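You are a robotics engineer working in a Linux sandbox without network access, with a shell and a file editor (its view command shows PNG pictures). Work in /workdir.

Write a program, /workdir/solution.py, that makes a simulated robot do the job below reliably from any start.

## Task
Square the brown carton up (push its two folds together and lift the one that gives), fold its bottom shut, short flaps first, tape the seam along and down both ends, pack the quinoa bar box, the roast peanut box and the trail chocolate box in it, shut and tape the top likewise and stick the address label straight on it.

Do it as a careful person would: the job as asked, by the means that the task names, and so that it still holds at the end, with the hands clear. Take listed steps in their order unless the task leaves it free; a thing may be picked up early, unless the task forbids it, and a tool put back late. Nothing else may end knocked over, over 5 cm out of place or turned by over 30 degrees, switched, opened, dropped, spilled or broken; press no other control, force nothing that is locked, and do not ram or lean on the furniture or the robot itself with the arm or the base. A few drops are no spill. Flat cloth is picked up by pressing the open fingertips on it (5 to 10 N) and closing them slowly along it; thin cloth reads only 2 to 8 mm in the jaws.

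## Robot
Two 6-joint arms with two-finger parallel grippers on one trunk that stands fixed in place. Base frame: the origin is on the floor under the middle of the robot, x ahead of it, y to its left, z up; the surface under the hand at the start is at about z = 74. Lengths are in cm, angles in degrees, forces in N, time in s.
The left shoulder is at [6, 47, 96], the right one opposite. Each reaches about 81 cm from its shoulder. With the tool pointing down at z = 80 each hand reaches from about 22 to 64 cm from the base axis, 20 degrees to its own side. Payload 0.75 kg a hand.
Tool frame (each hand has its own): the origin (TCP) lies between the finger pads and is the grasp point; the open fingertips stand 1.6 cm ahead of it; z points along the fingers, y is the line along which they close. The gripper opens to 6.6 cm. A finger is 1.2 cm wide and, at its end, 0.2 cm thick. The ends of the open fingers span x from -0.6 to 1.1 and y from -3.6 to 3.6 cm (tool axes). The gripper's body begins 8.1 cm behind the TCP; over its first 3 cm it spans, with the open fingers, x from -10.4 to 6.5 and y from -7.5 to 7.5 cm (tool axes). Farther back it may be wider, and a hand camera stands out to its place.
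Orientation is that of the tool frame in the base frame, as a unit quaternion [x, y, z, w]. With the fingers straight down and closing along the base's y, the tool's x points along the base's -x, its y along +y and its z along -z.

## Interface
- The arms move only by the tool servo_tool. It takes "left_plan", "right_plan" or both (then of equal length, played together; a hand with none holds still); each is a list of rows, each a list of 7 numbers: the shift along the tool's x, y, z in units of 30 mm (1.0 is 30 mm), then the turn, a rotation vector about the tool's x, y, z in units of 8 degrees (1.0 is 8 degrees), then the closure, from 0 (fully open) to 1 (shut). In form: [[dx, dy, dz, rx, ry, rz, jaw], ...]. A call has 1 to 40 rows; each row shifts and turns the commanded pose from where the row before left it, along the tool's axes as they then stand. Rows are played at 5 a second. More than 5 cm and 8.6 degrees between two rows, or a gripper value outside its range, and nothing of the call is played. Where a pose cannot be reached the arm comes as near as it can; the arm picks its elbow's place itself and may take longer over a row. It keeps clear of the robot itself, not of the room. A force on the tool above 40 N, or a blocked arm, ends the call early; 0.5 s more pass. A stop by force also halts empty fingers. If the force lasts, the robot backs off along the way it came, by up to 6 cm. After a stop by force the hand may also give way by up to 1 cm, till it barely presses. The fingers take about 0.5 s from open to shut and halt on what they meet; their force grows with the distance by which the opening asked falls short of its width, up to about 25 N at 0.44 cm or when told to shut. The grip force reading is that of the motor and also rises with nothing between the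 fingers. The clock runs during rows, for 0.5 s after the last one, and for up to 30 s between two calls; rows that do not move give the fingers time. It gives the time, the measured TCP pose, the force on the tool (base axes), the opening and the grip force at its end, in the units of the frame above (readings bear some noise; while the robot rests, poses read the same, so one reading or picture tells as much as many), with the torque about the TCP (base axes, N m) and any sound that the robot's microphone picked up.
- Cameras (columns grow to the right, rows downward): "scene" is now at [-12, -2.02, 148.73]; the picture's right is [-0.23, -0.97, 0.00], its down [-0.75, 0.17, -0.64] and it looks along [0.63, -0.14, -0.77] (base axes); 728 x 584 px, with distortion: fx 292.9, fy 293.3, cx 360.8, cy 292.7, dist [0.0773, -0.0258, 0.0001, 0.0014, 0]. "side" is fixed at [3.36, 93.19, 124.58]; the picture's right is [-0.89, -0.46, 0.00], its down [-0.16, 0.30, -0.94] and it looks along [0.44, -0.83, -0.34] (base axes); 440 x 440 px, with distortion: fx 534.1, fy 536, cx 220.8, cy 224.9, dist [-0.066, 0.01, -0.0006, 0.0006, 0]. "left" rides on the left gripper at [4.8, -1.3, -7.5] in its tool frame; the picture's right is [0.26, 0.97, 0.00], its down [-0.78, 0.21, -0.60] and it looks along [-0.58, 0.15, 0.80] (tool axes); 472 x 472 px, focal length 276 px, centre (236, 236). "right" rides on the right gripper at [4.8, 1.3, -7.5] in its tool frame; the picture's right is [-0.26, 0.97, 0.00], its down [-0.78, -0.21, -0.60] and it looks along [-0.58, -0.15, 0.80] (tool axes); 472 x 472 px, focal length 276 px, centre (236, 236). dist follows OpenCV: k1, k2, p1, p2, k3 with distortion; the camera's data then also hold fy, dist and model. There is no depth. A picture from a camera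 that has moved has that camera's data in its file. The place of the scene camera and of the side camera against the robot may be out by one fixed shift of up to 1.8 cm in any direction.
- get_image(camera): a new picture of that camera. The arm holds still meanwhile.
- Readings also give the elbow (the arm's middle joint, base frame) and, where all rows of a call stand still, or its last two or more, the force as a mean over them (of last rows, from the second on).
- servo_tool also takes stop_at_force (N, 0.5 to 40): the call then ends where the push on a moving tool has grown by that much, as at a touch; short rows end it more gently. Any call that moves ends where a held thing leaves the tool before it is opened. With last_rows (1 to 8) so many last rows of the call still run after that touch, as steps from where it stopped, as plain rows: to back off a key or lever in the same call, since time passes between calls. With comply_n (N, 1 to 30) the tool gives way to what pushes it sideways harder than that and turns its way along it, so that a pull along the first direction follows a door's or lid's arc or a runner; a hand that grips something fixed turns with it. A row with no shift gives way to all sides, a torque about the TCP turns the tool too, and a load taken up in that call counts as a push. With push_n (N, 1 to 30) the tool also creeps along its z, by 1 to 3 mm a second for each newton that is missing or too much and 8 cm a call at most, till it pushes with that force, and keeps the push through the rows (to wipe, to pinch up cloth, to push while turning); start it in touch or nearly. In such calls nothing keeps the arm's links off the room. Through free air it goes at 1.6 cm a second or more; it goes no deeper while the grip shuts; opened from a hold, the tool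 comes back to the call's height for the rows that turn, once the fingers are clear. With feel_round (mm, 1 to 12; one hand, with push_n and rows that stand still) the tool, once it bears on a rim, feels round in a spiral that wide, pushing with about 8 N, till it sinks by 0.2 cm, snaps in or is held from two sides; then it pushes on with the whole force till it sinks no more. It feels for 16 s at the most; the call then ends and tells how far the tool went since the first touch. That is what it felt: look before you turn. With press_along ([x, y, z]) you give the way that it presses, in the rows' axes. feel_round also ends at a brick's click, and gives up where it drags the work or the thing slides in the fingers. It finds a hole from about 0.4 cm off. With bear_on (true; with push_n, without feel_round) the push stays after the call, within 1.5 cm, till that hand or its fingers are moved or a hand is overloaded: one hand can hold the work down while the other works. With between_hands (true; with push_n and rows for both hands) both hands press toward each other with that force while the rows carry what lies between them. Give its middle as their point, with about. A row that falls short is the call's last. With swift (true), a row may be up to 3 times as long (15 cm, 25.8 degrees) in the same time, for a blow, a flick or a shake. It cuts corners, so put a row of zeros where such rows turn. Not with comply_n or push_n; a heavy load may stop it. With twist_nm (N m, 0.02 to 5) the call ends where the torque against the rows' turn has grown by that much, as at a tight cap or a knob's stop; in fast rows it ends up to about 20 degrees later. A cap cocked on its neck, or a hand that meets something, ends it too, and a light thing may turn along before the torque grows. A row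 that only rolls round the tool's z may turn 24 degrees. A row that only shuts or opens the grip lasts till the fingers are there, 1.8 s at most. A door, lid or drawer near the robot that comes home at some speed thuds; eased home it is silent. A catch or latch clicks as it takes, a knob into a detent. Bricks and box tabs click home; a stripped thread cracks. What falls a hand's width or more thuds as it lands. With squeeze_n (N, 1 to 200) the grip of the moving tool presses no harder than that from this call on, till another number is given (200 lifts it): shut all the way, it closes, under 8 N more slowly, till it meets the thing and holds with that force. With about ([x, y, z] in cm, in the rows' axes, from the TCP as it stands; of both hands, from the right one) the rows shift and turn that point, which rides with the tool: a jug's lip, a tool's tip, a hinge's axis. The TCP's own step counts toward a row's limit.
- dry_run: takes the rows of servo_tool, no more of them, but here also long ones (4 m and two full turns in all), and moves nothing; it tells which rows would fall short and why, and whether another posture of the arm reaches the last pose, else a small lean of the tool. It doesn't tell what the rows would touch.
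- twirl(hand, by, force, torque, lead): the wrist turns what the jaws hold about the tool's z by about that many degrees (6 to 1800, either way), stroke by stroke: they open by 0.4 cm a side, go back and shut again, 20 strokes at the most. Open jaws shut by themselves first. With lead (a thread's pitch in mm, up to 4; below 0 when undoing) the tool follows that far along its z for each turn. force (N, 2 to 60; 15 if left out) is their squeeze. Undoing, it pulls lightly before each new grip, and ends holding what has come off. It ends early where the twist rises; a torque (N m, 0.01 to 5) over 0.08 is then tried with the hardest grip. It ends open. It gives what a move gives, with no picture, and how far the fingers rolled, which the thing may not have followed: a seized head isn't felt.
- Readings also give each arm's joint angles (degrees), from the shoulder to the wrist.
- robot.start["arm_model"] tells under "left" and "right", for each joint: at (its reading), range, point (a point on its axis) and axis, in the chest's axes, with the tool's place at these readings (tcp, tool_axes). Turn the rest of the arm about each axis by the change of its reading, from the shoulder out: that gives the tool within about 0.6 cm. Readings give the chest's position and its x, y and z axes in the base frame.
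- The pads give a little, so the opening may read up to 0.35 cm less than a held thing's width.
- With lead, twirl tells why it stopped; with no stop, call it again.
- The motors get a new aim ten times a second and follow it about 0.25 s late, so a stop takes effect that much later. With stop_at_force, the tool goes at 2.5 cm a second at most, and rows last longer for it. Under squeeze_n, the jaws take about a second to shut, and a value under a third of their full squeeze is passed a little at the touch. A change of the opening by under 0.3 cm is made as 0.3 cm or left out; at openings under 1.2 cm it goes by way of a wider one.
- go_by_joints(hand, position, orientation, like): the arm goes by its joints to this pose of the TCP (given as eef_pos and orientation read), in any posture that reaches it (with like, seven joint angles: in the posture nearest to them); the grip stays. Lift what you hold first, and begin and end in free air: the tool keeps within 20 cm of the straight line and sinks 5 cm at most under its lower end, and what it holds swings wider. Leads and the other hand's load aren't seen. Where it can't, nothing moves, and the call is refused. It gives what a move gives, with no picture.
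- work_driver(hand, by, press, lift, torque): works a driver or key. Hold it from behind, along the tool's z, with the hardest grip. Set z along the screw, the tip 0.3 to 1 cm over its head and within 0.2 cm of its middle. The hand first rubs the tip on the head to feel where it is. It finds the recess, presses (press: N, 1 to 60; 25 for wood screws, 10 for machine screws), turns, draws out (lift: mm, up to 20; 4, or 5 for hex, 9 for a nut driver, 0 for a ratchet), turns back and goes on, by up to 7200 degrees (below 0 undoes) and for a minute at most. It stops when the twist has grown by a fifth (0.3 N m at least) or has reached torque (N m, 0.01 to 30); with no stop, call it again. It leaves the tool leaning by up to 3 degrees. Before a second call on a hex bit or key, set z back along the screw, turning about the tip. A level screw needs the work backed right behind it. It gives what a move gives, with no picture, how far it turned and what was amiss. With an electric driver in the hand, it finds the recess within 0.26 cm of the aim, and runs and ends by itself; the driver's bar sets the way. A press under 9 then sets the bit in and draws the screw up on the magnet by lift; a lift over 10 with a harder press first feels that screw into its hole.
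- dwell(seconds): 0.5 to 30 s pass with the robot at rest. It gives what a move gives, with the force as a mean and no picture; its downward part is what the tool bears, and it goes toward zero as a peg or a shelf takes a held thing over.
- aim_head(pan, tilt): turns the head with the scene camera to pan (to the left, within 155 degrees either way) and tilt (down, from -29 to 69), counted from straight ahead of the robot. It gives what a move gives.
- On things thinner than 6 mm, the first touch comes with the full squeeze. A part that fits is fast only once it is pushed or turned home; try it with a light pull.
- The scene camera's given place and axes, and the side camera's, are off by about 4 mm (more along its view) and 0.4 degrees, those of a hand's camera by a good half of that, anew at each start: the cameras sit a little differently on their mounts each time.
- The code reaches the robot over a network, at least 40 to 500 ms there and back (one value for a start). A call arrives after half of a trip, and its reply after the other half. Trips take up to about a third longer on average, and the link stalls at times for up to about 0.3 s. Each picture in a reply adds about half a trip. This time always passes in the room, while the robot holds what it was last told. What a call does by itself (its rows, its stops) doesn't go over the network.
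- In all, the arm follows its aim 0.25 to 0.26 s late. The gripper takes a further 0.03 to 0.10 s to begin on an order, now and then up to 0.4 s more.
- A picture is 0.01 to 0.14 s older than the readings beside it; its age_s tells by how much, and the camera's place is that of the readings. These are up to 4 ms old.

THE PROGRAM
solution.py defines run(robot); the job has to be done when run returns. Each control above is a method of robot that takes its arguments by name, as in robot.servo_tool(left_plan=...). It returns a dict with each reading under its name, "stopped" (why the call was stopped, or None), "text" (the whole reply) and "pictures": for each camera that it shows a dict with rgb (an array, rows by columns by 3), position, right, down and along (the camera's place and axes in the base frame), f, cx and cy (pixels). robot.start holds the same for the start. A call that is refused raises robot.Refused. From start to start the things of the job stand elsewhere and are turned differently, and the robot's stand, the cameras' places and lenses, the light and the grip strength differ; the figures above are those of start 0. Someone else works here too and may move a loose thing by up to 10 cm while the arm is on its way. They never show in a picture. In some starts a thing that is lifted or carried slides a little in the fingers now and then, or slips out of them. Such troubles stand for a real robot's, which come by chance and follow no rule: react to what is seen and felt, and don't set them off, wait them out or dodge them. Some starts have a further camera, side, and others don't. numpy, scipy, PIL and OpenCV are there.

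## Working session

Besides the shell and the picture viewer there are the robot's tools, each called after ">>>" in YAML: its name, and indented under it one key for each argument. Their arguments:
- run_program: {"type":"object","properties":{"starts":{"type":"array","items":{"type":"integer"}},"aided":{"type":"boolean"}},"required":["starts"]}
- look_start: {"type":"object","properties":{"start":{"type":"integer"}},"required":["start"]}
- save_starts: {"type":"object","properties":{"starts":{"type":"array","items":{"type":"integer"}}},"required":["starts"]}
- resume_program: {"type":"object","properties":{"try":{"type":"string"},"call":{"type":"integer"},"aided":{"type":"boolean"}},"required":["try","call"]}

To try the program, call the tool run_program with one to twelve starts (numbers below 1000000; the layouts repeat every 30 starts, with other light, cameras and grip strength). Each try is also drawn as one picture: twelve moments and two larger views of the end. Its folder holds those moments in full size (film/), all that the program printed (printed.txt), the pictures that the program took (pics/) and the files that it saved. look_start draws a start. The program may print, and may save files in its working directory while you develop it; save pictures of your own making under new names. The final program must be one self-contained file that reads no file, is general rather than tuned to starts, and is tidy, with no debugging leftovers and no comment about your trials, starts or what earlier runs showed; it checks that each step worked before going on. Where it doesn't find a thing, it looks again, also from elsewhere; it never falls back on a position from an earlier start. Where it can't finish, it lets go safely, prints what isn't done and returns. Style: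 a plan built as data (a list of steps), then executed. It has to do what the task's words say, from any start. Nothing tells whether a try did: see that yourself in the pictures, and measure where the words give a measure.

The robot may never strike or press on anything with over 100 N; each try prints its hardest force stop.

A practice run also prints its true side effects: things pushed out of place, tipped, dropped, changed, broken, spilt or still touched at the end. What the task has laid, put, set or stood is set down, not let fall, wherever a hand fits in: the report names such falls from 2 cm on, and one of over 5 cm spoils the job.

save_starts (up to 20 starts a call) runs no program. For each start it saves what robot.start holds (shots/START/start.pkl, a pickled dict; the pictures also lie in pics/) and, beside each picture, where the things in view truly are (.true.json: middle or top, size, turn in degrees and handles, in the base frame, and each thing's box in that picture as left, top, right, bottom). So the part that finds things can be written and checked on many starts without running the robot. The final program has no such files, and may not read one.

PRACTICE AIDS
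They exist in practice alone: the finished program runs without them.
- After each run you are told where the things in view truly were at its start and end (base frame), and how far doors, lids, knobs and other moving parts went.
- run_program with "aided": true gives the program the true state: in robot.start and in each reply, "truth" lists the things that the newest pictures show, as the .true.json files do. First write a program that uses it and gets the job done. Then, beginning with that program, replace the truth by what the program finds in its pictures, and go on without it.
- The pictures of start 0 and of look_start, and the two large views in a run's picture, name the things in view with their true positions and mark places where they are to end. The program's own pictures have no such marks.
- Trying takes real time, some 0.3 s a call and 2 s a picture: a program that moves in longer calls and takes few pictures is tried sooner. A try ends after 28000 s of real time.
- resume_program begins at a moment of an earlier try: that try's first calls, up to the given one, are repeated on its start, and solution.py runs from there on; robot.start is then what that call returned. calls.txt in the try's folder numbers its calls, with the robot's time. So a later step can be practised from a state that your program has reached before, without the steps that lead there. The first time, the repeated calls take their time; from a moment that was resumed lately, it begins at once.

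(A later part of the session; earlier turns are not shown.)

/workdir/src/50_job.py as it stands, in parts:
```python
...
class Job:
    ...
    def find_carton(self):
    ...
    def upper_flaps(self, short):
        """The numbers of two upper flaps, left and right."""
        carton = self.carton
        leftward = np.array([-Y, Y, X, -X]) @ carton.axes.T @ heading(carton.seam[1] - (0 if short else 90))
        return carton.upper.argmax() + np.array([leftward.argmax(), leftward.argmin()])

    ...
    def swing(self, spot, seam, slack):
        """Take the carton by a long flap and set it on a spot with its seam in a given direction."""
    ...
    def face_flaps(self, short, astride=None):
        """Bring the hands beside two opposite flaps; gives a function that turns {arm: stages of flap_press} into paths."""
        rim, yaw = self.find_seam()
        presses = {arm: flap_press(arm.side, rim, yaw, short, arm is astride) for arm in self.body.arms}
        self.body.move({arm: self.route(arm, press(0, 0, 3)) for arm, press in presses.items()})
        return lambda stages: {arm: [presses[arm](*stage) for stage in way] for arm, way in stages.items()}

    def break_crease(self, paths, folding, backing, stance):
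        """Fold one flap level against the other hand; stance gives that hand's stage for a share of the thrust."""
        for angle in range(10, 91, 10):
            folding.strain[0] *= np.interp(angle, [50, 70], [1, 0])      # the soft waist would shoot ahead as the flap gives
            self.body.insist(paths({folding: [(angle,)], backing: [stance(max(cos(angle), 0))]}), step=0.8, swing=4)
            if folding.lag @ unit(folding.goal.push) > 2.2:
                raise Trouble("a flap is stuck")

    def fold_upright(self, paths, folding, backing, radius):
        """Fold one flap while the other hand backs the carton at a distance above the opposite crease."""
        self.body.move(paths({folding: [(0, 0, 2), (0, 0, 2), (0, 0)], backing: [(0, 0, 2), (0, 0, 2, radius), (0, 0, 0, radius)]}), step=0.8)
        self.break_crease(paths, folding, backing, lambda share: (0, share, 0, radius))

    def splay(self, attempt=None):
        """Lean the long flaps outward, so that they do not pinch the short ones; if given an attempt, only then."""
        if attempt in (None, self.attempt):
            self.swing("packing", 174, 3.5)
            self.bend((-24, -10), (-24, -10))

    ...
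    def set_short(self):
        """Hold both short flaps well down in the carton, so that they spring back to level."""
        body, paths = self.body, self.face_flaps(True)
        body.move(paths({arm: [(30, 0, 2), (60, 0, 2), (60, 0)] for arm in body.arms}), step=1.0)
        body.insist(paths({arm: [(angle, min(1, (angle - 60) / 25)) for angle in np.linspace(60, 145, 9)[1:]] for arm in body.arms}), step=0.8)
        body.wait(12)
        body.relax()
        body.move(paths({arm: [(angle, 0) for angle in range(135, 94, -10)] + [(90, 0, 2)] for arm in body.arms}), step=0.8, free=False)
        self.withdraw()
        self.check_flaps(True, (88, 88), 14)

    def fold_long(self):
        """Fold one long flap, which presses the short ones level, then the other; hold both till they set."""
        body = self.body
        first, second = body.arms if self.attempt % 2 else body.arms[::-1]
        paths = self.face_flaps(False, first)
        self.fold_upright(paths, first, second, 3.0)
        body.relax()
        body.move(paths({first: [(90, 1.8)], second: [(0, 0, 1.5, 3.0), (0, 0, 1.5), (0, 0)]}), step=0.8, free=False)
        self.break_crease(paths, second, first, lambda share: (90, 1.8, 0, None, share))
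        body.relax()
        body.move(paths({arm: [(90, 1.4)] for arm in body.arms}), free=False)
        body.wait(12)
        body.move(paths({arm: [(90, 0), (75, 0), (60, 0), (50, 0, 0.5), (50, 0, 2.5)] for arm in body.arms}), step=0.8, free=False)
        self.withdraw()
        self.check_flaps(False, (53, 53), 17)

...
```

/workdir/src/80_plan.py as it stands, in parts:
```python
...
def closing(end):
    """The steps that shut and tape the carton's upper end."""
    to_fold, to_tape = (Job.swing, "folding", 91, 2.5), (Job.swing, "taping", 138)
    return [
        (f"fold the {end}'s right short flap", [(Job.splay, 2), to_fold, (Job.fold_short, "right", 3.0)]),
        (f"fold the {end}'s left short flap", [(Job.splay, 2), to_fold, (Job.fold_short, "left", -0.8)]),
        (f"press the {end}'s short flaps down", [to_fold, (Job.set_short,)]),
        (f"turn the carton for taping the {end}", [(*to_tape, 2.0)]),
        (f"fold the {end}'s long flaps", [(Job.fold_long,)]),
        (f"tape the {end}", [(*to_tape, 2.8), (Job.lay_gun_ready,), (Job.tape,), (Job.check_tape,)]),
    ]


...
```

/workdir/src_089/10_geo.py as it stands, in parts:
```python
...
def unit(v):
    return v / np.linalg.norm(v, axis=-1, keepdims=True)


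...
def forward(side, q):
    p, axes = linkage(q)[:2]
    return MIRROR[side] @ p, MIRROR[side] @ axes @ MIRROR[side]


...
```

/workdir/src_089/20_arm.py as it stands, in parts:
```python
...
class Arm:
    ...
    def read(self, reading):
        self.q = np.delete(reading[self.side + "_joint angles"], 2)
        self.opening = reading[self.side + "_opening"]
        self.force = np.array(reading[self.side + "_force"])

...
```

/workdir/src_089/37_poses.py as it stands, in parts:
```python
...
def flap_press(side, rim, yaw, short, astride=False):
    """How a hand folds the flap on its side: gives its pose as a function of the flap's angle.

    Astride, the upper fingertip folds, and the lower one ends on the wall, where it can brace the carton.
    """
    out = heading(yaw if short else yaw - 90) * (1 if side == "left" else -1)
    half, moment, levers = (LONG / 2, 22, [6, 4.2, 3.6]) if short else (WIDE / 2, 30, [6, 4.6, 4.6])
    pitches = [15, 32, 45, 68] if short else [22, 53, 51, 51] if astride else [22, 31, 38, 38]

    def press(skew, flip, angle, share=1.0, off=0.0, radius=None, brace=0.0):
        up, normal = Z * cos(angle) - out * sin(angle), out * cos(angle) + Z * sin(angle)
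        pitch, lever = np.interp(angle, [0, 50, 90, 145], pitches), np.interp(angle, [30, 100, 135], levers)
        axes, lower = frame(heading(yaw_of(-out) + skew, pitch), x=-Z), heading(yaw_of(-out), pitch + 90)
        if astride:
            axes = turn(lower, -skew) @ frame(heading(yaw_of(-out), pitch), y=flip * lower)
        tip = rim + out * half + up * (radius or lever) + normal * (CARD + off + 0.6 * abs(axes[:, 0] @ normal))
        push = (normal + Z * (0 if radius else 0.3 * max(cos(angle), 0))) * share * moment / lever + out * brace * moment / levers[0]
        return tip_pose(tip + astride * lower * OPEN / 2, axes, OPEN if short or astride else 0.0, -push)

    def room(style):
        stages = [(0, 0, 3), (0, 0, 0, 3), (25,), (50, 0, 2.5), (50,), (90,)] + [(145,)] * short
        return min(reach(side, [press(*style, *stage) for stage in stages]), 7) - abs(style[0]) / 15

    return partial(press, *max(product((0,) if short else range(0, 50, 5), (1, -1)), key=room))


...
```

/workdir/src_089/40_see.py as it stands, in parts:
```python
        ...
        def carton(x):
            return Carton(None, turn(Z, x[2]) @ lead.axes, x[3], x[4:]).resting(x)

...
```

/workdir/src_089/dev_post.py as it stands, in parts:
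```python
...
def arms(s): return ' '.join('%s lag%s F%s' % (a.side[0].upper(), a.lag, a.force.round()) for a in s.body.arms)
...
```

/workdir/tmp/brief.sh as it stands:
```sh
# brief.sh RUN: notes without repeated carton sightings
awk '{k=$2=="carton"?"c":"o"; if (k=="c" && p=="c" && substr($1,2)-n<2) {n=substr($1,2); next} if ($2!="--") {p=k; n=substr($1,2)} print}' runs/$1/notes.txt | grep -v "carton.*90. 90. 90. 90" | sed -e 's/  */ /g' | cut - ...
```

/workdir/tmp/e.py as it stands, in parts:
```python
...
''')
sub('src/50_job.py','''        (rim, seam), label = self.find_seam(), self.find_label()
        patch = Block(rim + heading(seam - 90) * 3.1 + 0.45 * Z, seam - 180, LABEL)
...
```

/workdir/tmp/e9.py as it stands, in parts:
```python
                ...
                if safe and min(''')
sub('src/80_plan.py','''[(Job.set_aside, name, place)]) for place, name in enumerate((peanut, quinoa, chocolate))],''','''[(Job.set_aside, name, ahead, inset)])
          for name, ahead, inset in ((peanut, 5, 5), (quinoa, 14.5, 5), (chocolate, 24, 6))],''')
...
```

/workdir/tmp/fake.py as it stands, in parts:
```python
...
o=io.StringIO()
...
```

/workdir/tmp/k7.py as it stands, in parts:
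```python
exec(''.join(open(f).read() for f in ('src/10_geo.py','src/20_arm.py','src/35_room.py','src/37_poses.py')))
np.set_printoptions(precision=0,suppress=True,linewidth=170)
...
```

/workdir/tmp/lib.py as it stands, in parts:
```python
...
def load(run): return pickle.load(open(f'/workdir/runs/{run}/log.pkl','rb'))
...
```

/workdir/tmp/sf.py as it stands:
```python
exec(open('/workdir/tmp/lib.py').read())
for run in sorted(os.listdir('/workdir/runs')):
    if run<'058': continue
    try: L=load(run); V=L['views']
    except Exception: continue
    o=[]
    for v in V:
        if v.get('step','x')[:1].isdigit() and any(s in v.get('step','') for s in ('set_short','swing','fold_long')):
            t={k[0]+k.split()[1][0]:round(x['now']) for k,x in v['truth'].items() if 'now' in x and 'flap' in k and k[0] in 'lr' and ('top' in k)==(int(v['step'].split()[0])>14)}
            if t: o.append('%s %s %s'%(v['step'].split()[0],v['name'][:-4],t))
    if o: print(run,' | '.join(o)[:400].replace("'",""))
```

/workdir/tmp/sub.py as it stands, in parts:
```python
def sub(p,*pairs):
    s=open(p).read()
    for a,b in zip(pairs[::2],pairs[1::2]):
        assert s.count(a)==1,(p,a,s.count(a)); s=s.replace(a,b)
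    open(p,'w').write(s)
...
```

```bash
cd /workdir && cat exp/diag.py; sh tmp/brief.sh 095_start18 190 | sed -n '/-- 19/,$p' | head -80; ls runs/095_start18 | tr '\n' ' '
```

```text
PICS = 1
def dev(job):
    steps(job, int(FROM) if SNAP else 0)
#363 -- 19 raise the top flaps
#364 carton [34.6 -2.5 79.4] yaw -5 wall 89 q 0.52 [-30. -37. 2. 0.] T [35.6, 4.6, 79.2] -6.0 90 ft=-30
#369 hold L lag[-0.2 -0.4 0.2] F[-3. 7. -3.] R lag[-0.2 0.4 0.2] F[-4. -7. -2.] T [35.6, 4.6, 79.3] -6.0 90 bt=9 ft=6 lw=90 bb=90 rw=90 lb=90 fb=90
#375 carton [34.3 -2.5 79.4] yaw -5 wall 90 q 0.44 [-6. 6. 2. -2.] T [35.4, 4.6, 79.2] -6.0 90 ft=-9
#375 -- 20 fold the top's right short flap
#383 carton [ 38.4 -12.6 79.4] yaw -87 wall 90 q 0.55 [ -6. -10. 1. 8.] T [46.2, -13.1, 79.2] -89.0 90
#395 hold L lag[-0.2 -0.2 0.2] F[ 1. -1. 2.] R lag[ 0.3 -0.2 0.4] F[-2. 1. 5.] T [46.2, -13.2, 79.2] -89.0 90 rt=88 rw=90 lw=90 bt=-9 ft=-9 rb=90 lb=90 bb=90
#400 carton [ 38.4 -12.7 79.4] yaw -88 wall 89 q 0.57 [-12. -10. 54. 8.] T [46.2, -13.2, 79.2] -89.0 90
#400 -- 21 fold the top's left short flap
#412 hold L lag[0.1 0.2 0. ] F[-4. 3. 4.] R lag[ 0.3 -0.3 0.1] F[ 0. 0. -0.] T [45.9, -12.5, 79.2] -89.0 90 lt=89 rw=90 rt=52 lw=90 ft=-9 bt=-9 rb=90 lb=90 fb=90 bb=90
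#416 carton [ 38. -12.1 79.4] yaw -88 wall 90 q 0.60 [-10. -10. 56. 53.] T [45.9, -12.5, 79.2] -89.0 90
#416 -- 22 press the top's short flaps down
#427 hold L lag[0.1 0.3 0. ] F[-3. 1. 3.] R lag[-0.2 -0. -0.4] F[-3. 3. 4.] T [45.9, -12.5, 79.2] -89.0 90 lt=135 rt=130 lw=90 rw=90 lb=90 rb=90 ft=-9 bt=-9 bb=90 fb=90
#431 carton [ 37.9 -12.1 79.4] yaw -88 wall 90 q 0.60 [-10. -9. 82. 89.] T [45.9, -12.5, 79.2] -89.0 90
#431 -- 23 turn the carton for taping the top
#439 carton [ 36.2 -14.3 79.4] yaw -44 wall 90 q 0.58 [-6. 93. 83. 36.] T [41.8, -9.4, 79.2] -45.0 90 bt=-8
#439 -- 24 fold the top's long flaps
#449 TROUBLE the move was stopped: stopped in row 2 (right hand): the force on the tool passed its limit at 47 N (the readings are from after the stop); the commanded pose is now the measure
#456 carton [ 38.9 -10.8 79.4] yaw -51 wall 92 q 0.57 [ 6. 6. 82. 84.] T [45.5, -6.7, 79.2] -52.0 90
#463 TROUBLE a flap is stuck [('carry_out', 'action(job, *arguments)'), ('fold_long', 'self.fold_upright(paths, first, second, 3.0)'), ('fold_upright', 'self.break_crease(paths, folding, bac
#471 carton [36.3 -9. 79.4] yaw -33 wall 90 q 0.54 [ 5. 6. 83. 86.] T [41.1, -3.1, 79.2] -34.0 90
#481 TROUBLE the move was stopped: stopped in row 2 (right hand): the force on the tool passed its limit at 46 N (the readings are from after the stop); the commanded pose is now the measure
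#488 carton [38.9 -5.1 79.4] yaw -41 wall 92 q 0.57 [ 5. 5. 81. 84.] T [44.7, -0.1, 79.2] -43.0 90
#502 TROUBLE the move was stopped: stopped in row 2 (left hand): the arm was blocked (hand on something outside); the commanded pose is now the measured one [('fold_long', 'self.break_crease
290s.png 300s.png 311s.png 316shold.png 322s.png 323s.png 325l.png 334l.png 336s.png 337s.png 339l.png 348l.png 350s.png 351s.png 353l.png 362l.png 364s.png 369shold.png 375s.png 383s.png 395shold.png 400s.png 412shold.png 416s.png 427shold.png 431s.png 439s.png 450strouble.png 456s.png 464strouble.png 471s.png 482strouble.png 488s.png 503strouble.png calls.txt film film.png log.pkl notes.txt pics printed.txt solution.py 
```

```bash
cd /workdir && python3 tmp/sf.py | tail -30
```

```text
069_start0 8 186s {rb: 89} | 9 210shold {rb: 89, lb: 89} | 9 214s {rb: 88} | 9 215strouble {rb: 88} | 9 221s {rb: 88} | 9 236shold {rb: 90, lb: 90} | 9 240s {rb: 89} | 9 241strouble {rb: 89} | 9 247s {rb: 89} | 9 262shold {rb: 90, lb: 90} | 9 266s {rb: 89}
070_start0 9 218shold {lb: 90, rb: 90}
071_start0 9 218shold {lb: 90, rb: 90} | 19 498shold {rt: 90, lt: 90}
073_start3 9 220shold {lb: 90, rb: 90} | 9 254shold {rb: 90, lb: 90}
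076_start1 9 237shold {lb: 144, rb: 144} | 11 274shold {lb: 90, rb: 90} | 21 721shold {lt: 144, rt: 144} | 23 758shold {rt: 90, lt: 90}
081_start6 10 205s {lb: 55} | 10 206s {lb: 55} | 10 217shold {rb: 147, lb: 143} | 10 221s {lb: 87} | 11 222s {lb: 87} | 12 254shold {rb: 90, lb: 90}
087_start13 22 623shold {rt: 131, lt: 148} | 24 658shold {lt: 90, rt: 90}
095_start18 22 427shold {lt: 135, rt: 130} | 24 450strouble {rt: 83, lt: 86} | 24 464strouble {rt: 80, lt: 83} | 24 482strouble {rt: 82, lt: 84} | 24 503strouble {rt: 79, lt: 83}
```

```bash
cd /workdir && cat tmp/tile.py; python3 - <<'E'
import cv2
for n in ('427shold','431s','439s','450strouble'):
    print(cv2.imread(f'runs/095_start18/{n}.png').shape)
E
python3 tmp/tile.py tmp/a.png 2 4 runs/095_start18/427shold.png@280,220,460,360 runs/095_start18/431s.png@280,220,460,360 runs/095_start18/439s.png@280,220,460,360 runs/095_start18/450strouble.png@280,220,460,360
```

```text
import cv2,sys,numpy as np,os
# usage: tile.py out cols scale file[:rot][@x0,y0,x1,y1] ...
out,cols,sc=sys.argv[1],int(sys.argv[2]),float(sys.argv[3]); ims=[]
for a in sys.argv[4:]:
    crop=None; rot=0
    if '@' in a: a,c=a.split('@'); crop=[int(x) for x in c.split(',')]
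    if ':' in a: a,r=a.split(':'); rot=int(r)
    im=cv2.imread(a)
    if im is None: print('missing',a); continue
    if crop: im=im[crop[1]:crop[3],crop[0]:crop[2]]
    im=np.ascontiguousarray(np.rot90(im,rot//90))
    im=cv2.resize(im,None,fx=sc,fy=sc,interpolation=cv2.INTER_CUBIC if sc>1 else cv2.INTER_AREA)
    cv2.putText(im,os.path.basename(a)[:-4],(3,14),0,0.5,(0,0,0),3); cv2.putText(im,os.path.basename(a)[:-4],(3,14),0,0.5,(0,255,255),1)
    ims.append(im)
H=max(i.shape[0] for i in ims); W=max(i.shape[1] for i in ims)
rows=(len(ims)+cols-1)//cols; g=np.zeros((H*rows,W*cols,3),np.uint8)
for k,im in enumerate(ims): g[k//cols*H:k//cols*H+im.shape[0],k%cols*W:k%cols*W+im.shape[1]]=im
cv2.imwrite(out,g); print(g.shape)
(584, 728, 3)
(584, 728, 3)
(584, 728, 3)
(584, 728, 3)
(1120, 1440, 3)
```

View /workdir/tmp/a.png

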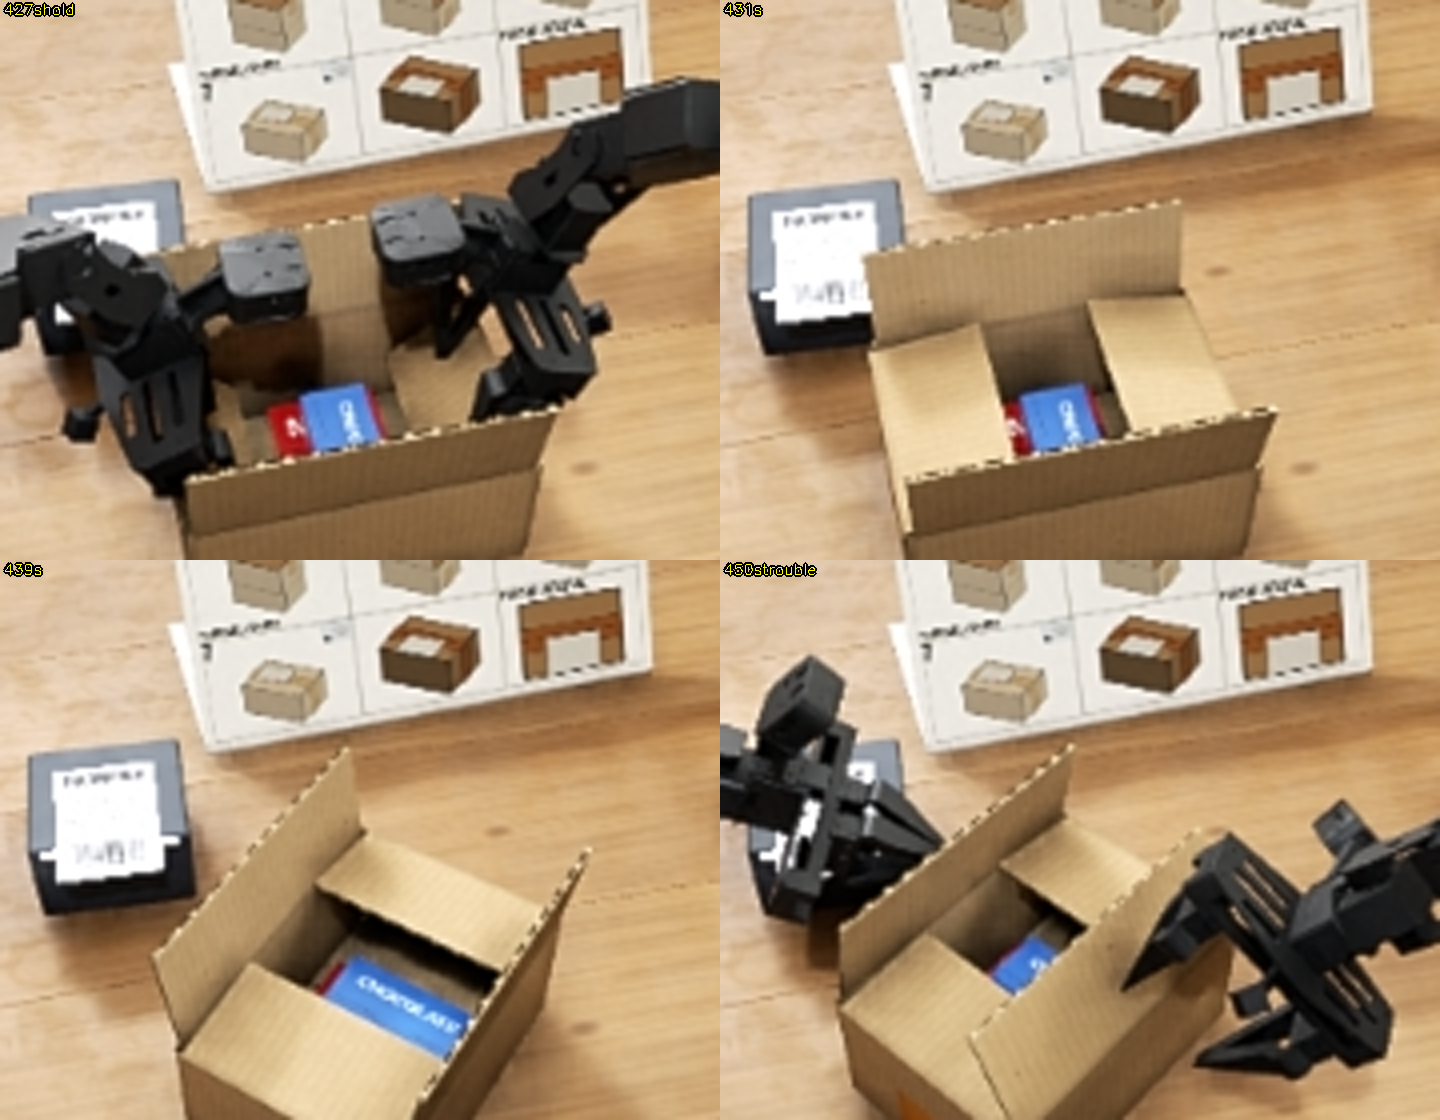

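```bash
cd /workdir && cat tmp/fl2.py; python3 tmp/fl2.py 08 | cut -c1-260; sed -n 1,133p src/35_room.py
```

```text
exec(open('/workdir/tmp/lib.py').read())
for run in sorted(os.listdir('/workdir/runs')):
    if run<sys.argv[1]: continue
    try: L=load(run)
    except Exception: continue
    S=L['snaps']; arms=S['end']['arms']
    try: notes=open(f'/workdir/runs/{run}/notes.txt').read().split('\n')
    except Exception: continue
    for i,l in enumerate(notes):
        if "long flaps" in l and 'fold' in l:
            k=l.split()[2]; a=S[k]['n']; b=S.get(str(int(k)+1),S['end'])['n']
            C=Carton(*S[k]['job']['carton'][1:]); rim,yaw=C.seam; R=turn(Z,yaw)
            pre=[x for x in notes[max(0,i-4):i] if 'carton [' in x]
            pre=[re.sub(r' +',' ',x.split(' q ')[1][4:]) for x in pre]
            F=[];lag=[]
            for e in L['log']:
                if a<e['n']<=min(b,a+22):
                    q=np.delete(e['r']['left_joint angles'],2); p,ax=forward('left',q+arms[0]['zero']); g=e['goal']['left']
                    lag.append(((g[0]-p)@R)[1]); F.append(np.linalg.norm(e['r']['right_force']))
            print(run,k,'Fmax %.0f lag %.1f'%(max(F[:11]),max(lag[:11])),[re.sub(r'T \[.*?\] \S+ \S+','',p)[:90] for p in pre])
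081_start6 12 Fmax 14 lag 0.9 [' [-8. -8. 80. 90.]  lw=89 lb=87', ' [-7. -8. 80. 89.]  lw=89 lb=87', ' [-8. -8. 24. 92.]  bb=-8']
083_start13 12 Fmax 12 lag 0.8 [' [-12. -10. 97. 92.] ', ' [ -8. -10. 21. 92.] ']
087_start13 24 Fmax 9 lag 0.6 [' [-6. -9. 87. 96.] ', ' [-6. -9. 84. 24.] ']
088_start14 12 Fmax 11 lag 0.9 [' [-12. -10. 95. 89.] ', ' [ -6. -10. 24. 89.] ']
088_start14 24 Fmax 17 lag 1.1 [' [-24. 36. 87. 93.] ', ' [-2. -8. 82. 28.] ']
088_start15 12 Fmax 11 lag 0.7 [' [-8. -8. 8. 89.] ', ' [-6. -9. 20. 92.] ']
088_start15 24 Fmax 28 lag 2.1 [' [-26. -9. 85. 92.] ', ' [ 0. -8. 84. 29.] ']
089_start16 12 Fmax 11 lag 0.8 [' [-10. -8. 6. 90.] ', ' [-8. -9. 21. 90.] ']
089_start16 24 Fmax 27 lag 2.4 [' [-2. -9. 82. 91.] ', ' [-1. -8. 82. 28.] ']
089_start17 12 Fmax 9 lag 0.8 [' [-10. -10. 95. 94.] ', ' [ -8. -10. 24. 92.] ']
089_start17 24 Fmax 9 lag 0.2 [' [ -2. -10. 86. 94.] ', ' [-2. 93. 83. 30.] ']
089_start18 12 Fmax 11 lag 0.8 [' [-8. -6. 92. 86.] ', ' [-5. -7. 26. 86.] ']
089_start18 24 Fmax 32 lag 2.8 [' [ 2. -8. 84. 89.] ', ' [ 2. 93. 82. 36.] ']
089_start19 12 Fmax 10 lag 0.8 [' [-12. -10. 95. 86.] ', ' [ -8. -10. 22. 90.] ']
089_start19 24 Fmax 9 lag 0.3 [' [ -4. -10. 80. 92.] ', ' [-5. 93. 84. 29.] ']
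089_start20 12 Fmax 10 lag 0.7 [' [-11. -10. 80. 92.] ', ' [ -6. -10. 23. 92.] ']
089_start20 24 Fmax 10 lag 0.5 [' [-20. -10. 94. 91.] ', ' [ -1. -10. 90. 34.] ']
089_start21 12 Fmax 11 lag 0.7 [' [ -8. -10. 91. 92.] ', ' [ -6. -10. 25. 89.] ']
089_start21 24 Fmax 34 lag 4.5 [' [-18. -9. 84. 94.] ', ' [-2. -7. 83. 34.] ']
095_start18 24 Fmax 35 lag 3.4 [' [-10. -9. 82. 89.] ', ' [-6. 93. 83. 36.]  bt=-8']

# ---------------------------------------------------------------- things and clearance

SQUARE = np.array([[-1, -1], [1, -1], [1, 1], [-1, 1]])


class Block(namedtuple("Block", "middle yaw size")):
    """An upright cuboid."""

    @property
    def axes(self):
        return turn(Z, self.yaw)

    def corners(self):
        signs = np.array([[x, y, z] for z in (-1, 1) for x, y in SQUARE])
        return self.middle + signs * self.size / 2 @ self.axes.T

    def panels(self):
        return self.corners()[[[4, 5, 6, 7], [0, 1, 5, 4], [1, 2, 6, 5], [2, 3, 7, 6], [3, 0, 4, 7]], :]

    def distance(self, points):
        out = abs((points - self.middle) @ self.axes) - self.size / 2
        return np.linalg.norm(out.clip(0), axis=-1) + out.max(-1).clip(None, 0)


TABLETOP = Block(vec(60, 0, TABLE - 5), 0, vec(200, 300, 10))
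TRUNK = Block(vec(8.3, 0, 78.5), 0, vec(20, 120, 10))


def hand_points(pose):
    """Points on the skin of a hand: fingers, rail, both cameras and the wrist."""
    points = [(0.2 + x * (0.6 + 0.2 * d), y * (pose.gap / 2 + 0.3 + 0.2 * d), TIP - d)
              for d in np.arange(0, 9.8, 0.8) for x in (-1, 0, 1) for y in (-1, 1)]
    for xs, ys, zs in (((-2, 2), np.linspace(-7.5, 7.5, 9), (-8.1, -11.1)), ((3.5, 6.5), (-3, 0, 3), (-7.2, -10)),
                       ((-6.5, -8.5, -10.4), (-2.2, 0, 2.2), (-8.1, -13)), ((-3, 3), (-3, 3), (-14, -17, -20, -23))):
        points += [(x, y, z) for x in xs for y in ys for z in zs]
    return pose.p + np.array(points) @ pose.axes.T


def clearance(poses, blocks):
    points = np.vstack([hand_points(pose) for pose in poses])
    return min(block.distance(points).min() for block in blocks)


def reach(side, poses):
    return min(margin(side, *pose[:2]) for pose in poses)


def shifted(pose, by, gap=None):
    return Pose(pose.p + by, pose.axes, pose.gap if gap is None else gap)


def backed(pose, by, gap=None):
    return shifted(pose, -by * pose.axes[:, 2], gap)


def disc(centre, radius):
    return np.array([centre + radius * heading(angle) for angle in range(0, 360, 15)])


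RED, GREEN, BLUE = (358, 17, 0.22), (105, 42, 0.15), (218, 22, 0.35)
BOXES = {"roast peanut box": (vec(7.5, 5.2, 4.0), RED), "quinoa bar box": (vec(9.0, 4.8, 3.8), GREEN),
         "trail chocolate box": (vec(10.0, 4.5, 3.0), BLUE)}
LABEL, FEEDER = vec(11.4, 7.6, 0), vec(11.8, 12, 7.5)

# The tape gun in its own axes: from the handle toward the roller, across, and along the roller.
GUN, GUN_GRIP, ROLLER, ROLLER_RADIUS = vec(30.7, 12.5, 5.8), vec(-4.3, -1.8, -1), vec(14.15, -5.05, 0), 1.2
HANDLE = Block(vec(-8.9, -1.75, 0), 0, vec(12.9, 2.2, 3)).corners()
HUB = disc(vec(3.45, 0.87, 2.5), 3.6)
ROLL = np.r_[disc(vec(3.45, 0.87, 2.4), 5.5), disc(vec(3.45, 0.87, -2.4), 5.5)]
PLATE = np.array([(u, v, -2.8) for u, v in ((-3.2, 1.2), (6.5, 1.2), (14.3, -5.2), (14.3, -6.3), (-3.2, -3.9))])
BAND = np.array([(u, v, w) for u, v in ((10.3, -0.6), (13.2, -6), (14.2, -6.3), (15.3, -5.3)) for w in (-2.4, 2.4)])


def feeder_of(label):
    return Block(label.middle + label.axes @ vec(2.8, 0, -FEEDER[2] / 2), label.yaw, FEEDER)


LONG, WIDE, DEEP, FLAP, CARD = 22.0, 15.0, 10.0, 7.5, 0.35


class Carton(namedtuple("Carton", "middle axes wall flaps", defaults=(90, np.zeros(8)))):
    """The carton: its axes run along the seam, across the seam and toward the bottom.

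    wall is the angle between its walls, 90 when square.  flaps are the angles by which the flaps are folded in:
    two long and two short ones at the bottom, then the same at the top.
    """

    @property
    def lying(self):
        return abs(self.axes[2, 1]) > 0.7

    @property
    def upper(self):
        """Which of the flaps are uppermost."""
        return np.repeat([self.axes[2, 2] > 0.7, self.axes[2, 2] < -0.7], 4)

    @property
    def seam(self):
        """The middle of the upper rim and the direction of the seam."""
        return self.middle + Z * DEEP / 2, wrap(yaw_of(self.axes[:, 0]) - 130, 180) + 130

    def block(self):
        yaw = yaw_of(self.axes[:, int(abs(self.axes[2, 0]) > 0.7)])
        corners = self.panels().reshape(-1, 3) @ turn(Z, yaw)
        return Block(turn(Z, yaw) @ (corners.min(0) + corners.max(0)) / 2, yaw, np.ptp(corners, axis=0))

    def holds(self, pose):
        return Pose(self.middle + self.axes @ pose.p, self.axes @ pose.axes, pose.gap, self.axes @ pose.push)

    def panels(self):
        """The corners of the outer faces of its walls and flaps."""
        long, short = X * LONG / 2, heading(self.wall) * WIDE / 2
        halves, middles = np.array([long, -long, short, -short] * 2), np.array([-short, short, long, -long] * 2)
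        out, up = unit(np.cross(halves, Z)), np.repeat([Z, -Z], 4, 0)
        angles = np.reshape(self.flaps, (8, 1))
        along, normals = up * cos(angles) - out * sin(angles), out * cos(angles) + up * sin(angles)
        centres = np.r_[middles[:4] + out[:4] * CARD, middles + up * DEEP / 2 + along * FLAP / 2 + normals * CARD]
        spans = np.stack([np.r_[halves[:4] + 0.2 * unit(halves[:4]), halves - 0.1 * unit(halves)],
                          np.r_[up[:4] * DEEP / 2, along * FLAP / 2]], 1)
        return self.middle + (centres[:, None] + SQUARE @ spans) @ self.axes.T

    def resting(self, place, lift=0.0):
        """The carton moved onto the table at a place."""
        lowest = self._replace(middle=np.zeros(3)).panels()[..., 2].min()
        return self._replace(middle=at_height(place, TABLE + lift - lowest))

    def way_to(self, place, axes):
        """Stations from here to another place and turn, clear of the table."""
        spin = turn_of(axes @ self.axes.T)
        way = [self._replace(axes=turn(spin, t) @ self.axes).resting(self.middle + (place - self.middle) * t, 1.5)
               for t in np.linspace(0, 1, 9)]
        return [self, *way, way[-1].resting(place)]
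```

```bash
cd /workdir && cat > tmp/fl3.py <<'E'
exec(open('/workdir/tmp/lib.py').read())
for run in sorted(os.listdir('/workdir/runs')):
    if run<sys.argv[1]: continue
    try: L=load(run)
    except Exception: continue
    S=L['snaps']; arms=S['end']['arms']; o=[]
    for k in ('8','9','10','12','20','21','22','24'):
        if k not in S: continue
        a=S[k]['n']; b=S.get(str(int(k)+1),S['end'])['n']; m=[]
        for i,side in enumerate(('left','right')):
            E=[e for e in L['log'] if a<e['n']<=b]
            m.append(max(np.linalg.norm(e['goal'][side][0]-forward(side,np.delete(e['r'][side+'_joint angles'],2)+arms[i]['zero'])[0]) for e in E))
        F=max(np.linalg.norm(e['r'][s+'_force']) for e in E for s in ('left','right'))
        o.append('%s: %.1f %.1f F%.0f'%(k,*m,F))
    print(run,' | '.join(o))
E
python3 tmp/fl3.py 087; cat tmp/fall.sh; cat tmp/sub.py
```

```text
087_start13 20: 0.4 0.5 F8 | 21: 0.6 0.4 F8 | 22: 0.6 0.8 F10 | 24: 1.1 0.5 F13
088_start14 8: 0.4 0.8 F6 | 9: 0.5 0.3 F8 | 10: 0.5 0.3 F6 | 12: 2.0 0.4 F17 | 20: 0.5 0.5 F7 | 21: 0.6 0.8 F9 | 22: 0.4 0.5 F8 | 24: 1.2 0.7 F17
088_start15 8: 0.4 1.3 F7 | 9: 0.6 0.3 F9 | 10: 0.3 0.4 F7 | 12: 1.6 0.5 F16 | 20: 0.5 0.5 F8 | 21: 0.6 0.4 F9 | 22: 0.5 0.7 F8 | 24: 2.3 1.0 F28
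089_start16 8: 0.3 1.2 F7 | 9: 0.5 0.3 F9 | 10: 0.4 0.4 F6 | 12: 2.0 0.6 F17 | 20: 0.6 0.5 F7 | 21: 0.5 0.5 F9 | 22: 0.4 0.5 F8 | 24: 2.4 1.0 F27
089_start17 8: 0.4 0.7 F7 | 9: 1.7 0.2 F22 | 10: 1.3 1.1 F20 | 12: 1.3 0.6 F15 | 20: 0.5 0.7 F6 | 21: 0.7 0.6 F7 | 22: 0.5 0.6 F9 | 24: 1.1 0.5 F12
089_start18 8: 0.5 0.4 F6 | 9: 0.5 0.4 F10 | 10: 0.5 0.4 F7 | 12: 1.4 0.3 F17 | 20: 0.5 0.6 F6 | 21: 0.6 0.5 F9 | 22: 0.5 0.6 F7 | 24: 4.3 0.7 F32
089_start19 8: 0.4 0.6 F7 | 9: 2.0 0.5 F25 | 10: 1.2 0.8 F16 | 12: 2.3 0.5 F15 | 20: 0.6 0.5 F6 | 21: 0.7 0.5 F9 | 22: 0.6 0.4 F8 | 24: 1.3 0.4 F13
089_start20 8: 0.5 1.1 F7 | 9: 0.5 0.3 F8 | 10: 0.6 0.6 F6 | 12: 1.7 0.5 F15 | 20: 0.5 0.5 F7 | 21: 0.7 0.4 F9 | 22: 0.6 0.5 F7 | 24: 1.1 0.5 F12
089_start21 8: 0.5 0.8 F6 | 9: 0.5 0.4 F9 | 10: 0.6 0.5 F7 | 12: 1.7 0.5 F13 | 20: 0.6 0.5 F6 | 21: 0.7 0.5 F9 | 22: 0.5 0.5 F7 | 24: 4.6 1.1 F39
090_start18 
091_start18 
092_start18 
093_start18 
094_start18 
095_start18 20: 0.4 0.5 F7 | 21: 0.5 0.5 F9 | 22: 0.5 0.5 F7 | 24: 5.3 1.4 F37
export OMP_NUM_THREADS=1; for s in ${@:-0 1 2 3 4 5 6 7 8 9 10 11}; do echo $s; done | xargs -P2 -I{} sh -c 'echo "{}: $(python3 tmp/fake.py {} 2>&1 | cut -c1-400 | tail -4)"'
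def sub(p,*pairs):
    s=open(p).read()
    for a,b in zip(pairs[::2],pairs[1::2]):
        assert s.count(a)==1,(p,a,s.count(a)); s=s.replace(a,b)
    open(p,'w').write(s)
def cut(p,a,b,new):
    s=open(p).read(); i=s.index(a); j=s.index(b,i) if b else len(s); open(p,'w').write(s[:i]+new+s[j:])
```

```bash
cd /workdir && python3 - <<'E'
exec(open('tmp/sub.py').read())
sub('src/37_poses.py','[15, 32, 45, 68] if short','[15, 32, 45, 72] if short','np.interp(angle, [0, 50, 90, 145], pitches)','np.interp(angle, [0, 50, 90, 152], pitches)')
sub('src/50_job.py','for angle in np.linspace(60, 145, 9)[1:]] for arm in body.arms}), step=0.8)','for angle in np.linspace(60, 163 + 4 * self.attempt, 10)[1:]]\n                           for arm in body.arms}), step=0.8)',
'for angle in range(135, 94, -10)]','for angle in range(145, 94, -10)]',
'''        """Hold both short flaps well down in the carton, so that they spring back to level."""''','''        """Hold both short flaps down till the fingers lie on the rim, so that they spring back to level."""''',
'if folding.lag @ unit(folding.goal.push) > 2.2:','if folding.lag @ unit(folding.goal.push) > 2.2 or np.linalg.norm(backing.lag) > 2.5:',
'''    def fold_long(self):''','''    def free_long(self):
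        """If the long flaps have not given, a short one stands in their way: press those down again."""
        numbers = self.upper_flaps(False)
        if self.attempt and self.find_carton().flaps[numbers].max() < 30:
            self.flaps[numbers] = self.carton.flaps[numbers]
            self.splay()
            self.swing("folding", 91, 2.5)
            self.set_short()
        self.swing("taping", 138, 2.0)

    def fold_long(self):''')
E
grep -n "def fit_carton" -A62 src/40_see.py
```

```text
73:def fit_carton(view, guesses, radius, turns, front):
74-    """The carton that best explains the view's edges, and the share of its edges seen.
75-
76-    It is sought round some guesses, on a table whose front edge is given.
77-    """
78-    field = edge_field(view.rgb)
79-    coarse, fine = 2.5 * (blur(field, 2) - blur(field, 7)), 1.4 * (blur(field, 0.8) - blur(field, 5))
80-    shifts = np.array([(x, y, 0) for x, y in product(np.arange(-radius, radius + 1), repeat=2) if np.hypot(x, y) <= radius])
81-    leads = []
82-    for guess, angle in product(guesses, turns):
83-        guess = guess._replace(axes=turn(Z, angle) @ guess.axes).resting(guess.middle)
84-        points, harmonics = visible_edges(view, guess.panels())
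85-        scores = (sample(coarse, view.project(points + shifts[:, None])) * harmonics).sum((1, 2))
86-        scores[abs(guess.middle[0] + shifts[:, 0] - front - 15) > 15] = 0
87-        leads.append((scores.max() - 0.3 * np.hypot(*harmonics.T[:2]).sum(), guess.resting(guess.middle + shifts[scores.argmax()])))
88-
89-    def refine(lead):
90-        def carton(x):
91-            return Carton(None, turn(Z, x[2]) @ lead.axes, x[3], x[4:]).resting(x)
92-
93-        def score(x, scale=fine):
94-            surprise = abs(x[3] - lead.wall) * (not lead.lying) + np.minimum(abs(x[4:] - lead.flaps), 60).sum() / 8
95-            return edge_score(view, scale, carton(x).panels(), 0.2) - surprise - 1e3 * (x[3] < 1)
96-
97-        loose = lead.upper & (lead.flaps < 90)
98-        steps = np.r_[0.4, 0.4, 2, 2, 0 * loose]
99-        x = climb(partial(score, scale=coarse), np.r_[lead.middle[:2], 0, lead.wall, lead.flaps], steps, 0)[1]
100-        for _ in range(2):
101-            x = climb(score, x, steps / 2, 1)[1]
102-            x = max((x + angle * np.r_[lead.axes[:2, 0] * pivot * sin(1), 0, 1, np.zeros(8)]
103-                     for pivot in (-WIDE / 2, WIDE / 2) for angle in range(-14, 15)), key=score)
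104-            for k in 4 + np.flatnonzero(loose):
105-                x = max((np.r_[x[:k], angle, x[k + 1:]] for angle in (x[k], *range(-72, 91, 3))), key=score)
106-        best, x = climb(score, x, np.r_[steps[:4] / 2, 2 * loose], 2)
107-        return best, carton(x)
108-
109-    best, found = max((refine(lead) for _, lead in sorted(leads, key=lambda lead: -lead[0])[:max(3, radius // 4)]), key=lambda fit: fit[0])
110-    return found, 0.2 / (1 - best / edge_score(view, fine, found.panels(), 0))
111-
112-
113-def colours(rgb):
114-    """Hue, saturation and brightness."""
115-    return cv2.split(cv2.cvtColor(blur(rgb, 0.5) / 255, cv2.COLOR_RGB2HSV))
116-
117-
118-def tinted(rgb, tint):
119-    """How surely each pixel has a tint, given as hue, spread of the hue and least saturation."""
120-    hue, saturation, brightness = colours(rgb)
121-    return ramp(tint[1] - abs(wrap(hue - tint[0])), 5) * ramp(saturation - tint[2], 0.1) * ramp(saturation * brightness - 0.11, 0.04)
122-
123-
124-def patches(view, mask, height, count=4):
125-    """Where the largest patches of a mask lie, if they are at a given height."""
126-    _, _, stats, centres = cv2.connectedComponentsWithStats(mask.astype(np.uint8))
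127-    largest = [k for k in 1 + np.argsort(-stats[1:, 4])[:count] if stats[k, 4] > 25]
128-    return [view.on_plane(centres[k], height)[0] for k in largest]
129-
130-
131-def within(view, block):
132-    """Mask of the pixels that look into a block."""
133-    mask = np.zeros(view.rgb.shape[:2], np.uint8)
134-    return cv2.fillConvexPoly(mask, cv2.convexHull(view.project(block.corners()).astype(np.int32)), 1) > 0
135-
```

```bash
cd /workdir && python3 - <<'E'
exec(open('tmp/sub.py').read())
sub('src/50_job.py','''        if self.attempt and self.find_carton().flaps[numbers].max() < 30:
            self.flaps[numbers] = self.carton.flaps[numbers]
''','''        if self.attempt and self.flaps[numbers].max() < 30:
            self.flaps[numbers] = 0
''','''            self.set_short()
        self.swing("taping", 138, 2.0)
''','''            self.set_short()
''','''        first, second = body.arms if self.attempt % 2 else body.arms[::-1]
        paths = self.face_flaps(False, first)
        self.fold_upright(paths, first, second, 3.0)
''','''        first, second = body.arms if self.attempt == 2 else body.arms[::-1]
        paths = self.face_flaps(False, first)
        self.fold_upright(paths, first, second, 3.0)
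        self.flaps[self.upper_flaps(False)[body.arms.index(first)]] = 53
''')
sub('src/80_plan.py','[(Job.fold_long,)]','[(Job.free_long,), (*to_tape, 2.8), (Job.fold_long,)]')
E
python3 tmp/mk.py diag && sh tmp/fall.sh && python3 tmp/mk.py diag 089_start18 14
```

```text
1: end at call 532 26 stick_label 
0: end at call 526 26 stick_label 
2: end at call 530 26 stick_label 
3: end at call 526 26 stick_label 
4: end at call 526 26 stick_label 
5: end at call 532 26 stick_label 
6: end at call 532 26 stick_label 
7: end at call 528 26 stick_label 
9: end at call 529 26 stick_label 
8: end at call 522 26 stick_label 
11: end at call 524 26 stick_label 
10: end at call 530 26 stick_label 
resume 089_start18 call 289
```

>>> resume_program:
  try: "089_start18"
  call: 289
  aided: true

```text
start 18: the program ran to its end; ended at 1872 s after 411 calls; force stops 0; side effects: none; picture: runs/096_start18/film.png
truly, at the start (base frame, cm): brown carton middle [46.2, -19.2, 74.2], turned -94.0 degrees; quinoa bar box middle [34.8, -1.3, 75.9], turned -4.0 degrees; brown carton inside top [41.7, -18.8, 81.8], turned -94.0 degrees; roast peanut box middle [38.5, 5.7, 76.0], turned 1.0 degrees; trail chocolate box middle [49.2, 2.1, 75.5], turned -84.0 degrees; address label middle [57.3, 0.7, 81.5], turned -93.0 degrees; brown carton back bottom flap middle [36.3, -33.5, 75.1], turned to 0.0 degrees (shut 90.0, open 0.0); brown carton back wall middle [45.1, -34.1, 75.1], turned to 178.0 degrees (shut 90.0, open 0.0); brown carton right bottom flap middle [36.4, -37.0, 74.4], turned to -0.0 degrees (shut 90.0, open 0.0); brown carton front bottom flap middle [37.3, -18.5, 74.2], turned to 0.0 degrees (shut 90.0, open 0.0); brown carton left bottom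 flap middle [37.9, -15.1, 74.8], turned to 0.0 degrees (shut 90.0, open 0.0); brown carton left wall middle [46.4, -15.7, 74.8], turned to 2.0 degrees (shut 90.0, open 0.0); brown carton back top flap middle [54.0, -34.7, 75.1], turned to 0.0 degrees (shut 90.0, open 0.0); brown carton front top flap middle [55.0, -19.8, 74.2], turned to 0.0 degrees (shut 90.0, open 0.0); brown carton left top flap middle [54.9, -16.3, 74.8], turned to 0.0 degrees (shut 90.0, open 0.0); label feeder middle [59.9, 0.5, 77.7], turned -93.0 degrees
truly, at the end (base frame, cm): brown carton middle [42.5, -10.0, 79.2], turned -45.0 degrees; quinoa bar box middle [34.9, -18.0, 76.6], turned -48.0 degrees; roast peanut box middle [38.7, -13.8, 76.5], turned -45.0 degrees; trail chocolate box middle [36.5, -16.9, 80.1], turned -134.0 degrees; address label middle [38.9, -13.3, 84.5], turned -135.0 degrees; red tape gun middle [49.2, -58.8, 76.9], turned 22.0 degrees
truly, parts that move: brown carton back bottom flap turns from 90 (shut) to 0 (open) degrees: 0 at the start, 0 to 90.2 on the way, 90 at the end; brown carton back wall turns from 90 (shut) to 0 (open) degrees: 178 at the start, 90.4 to 178 on the way, 90.5 at the end; brown carton right bottom flap turns from 90 (shut) to 0 (open) degrees: -0 at the start, -0 to 90 on the way, 89.7 at the end; brown carton front bottom flap turns from 90 (shut) to 0 (open) degrees: 0 at the start, 0 to 90.3 on the way, 90 at the end; brown carton left bottom flap turns from 90 (shut) to 0 (open) degrees: 0 at the start, 0 to 90 on the way, 89.7 at the end; brown carton left wall turns from 90 (shut) to 0 (open) degrees: 2 at the start, 2 to 89.6 on the way, 89.5 at the end; brown carton back top flap turns from 90 (shut) to 0 (open) degrees: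 0 at the start, -69.6 to 90.5 on the way, 90.2 at the end; brown carton front top flap turns from 90 (shut) to 0 (open) degrees: 0 at the start, -54.6 to 90.6 on the way, 90.5 at the end
#612 25 check_tape TROUBLE the tape has gaps
end at call 700 26 stick_label
```

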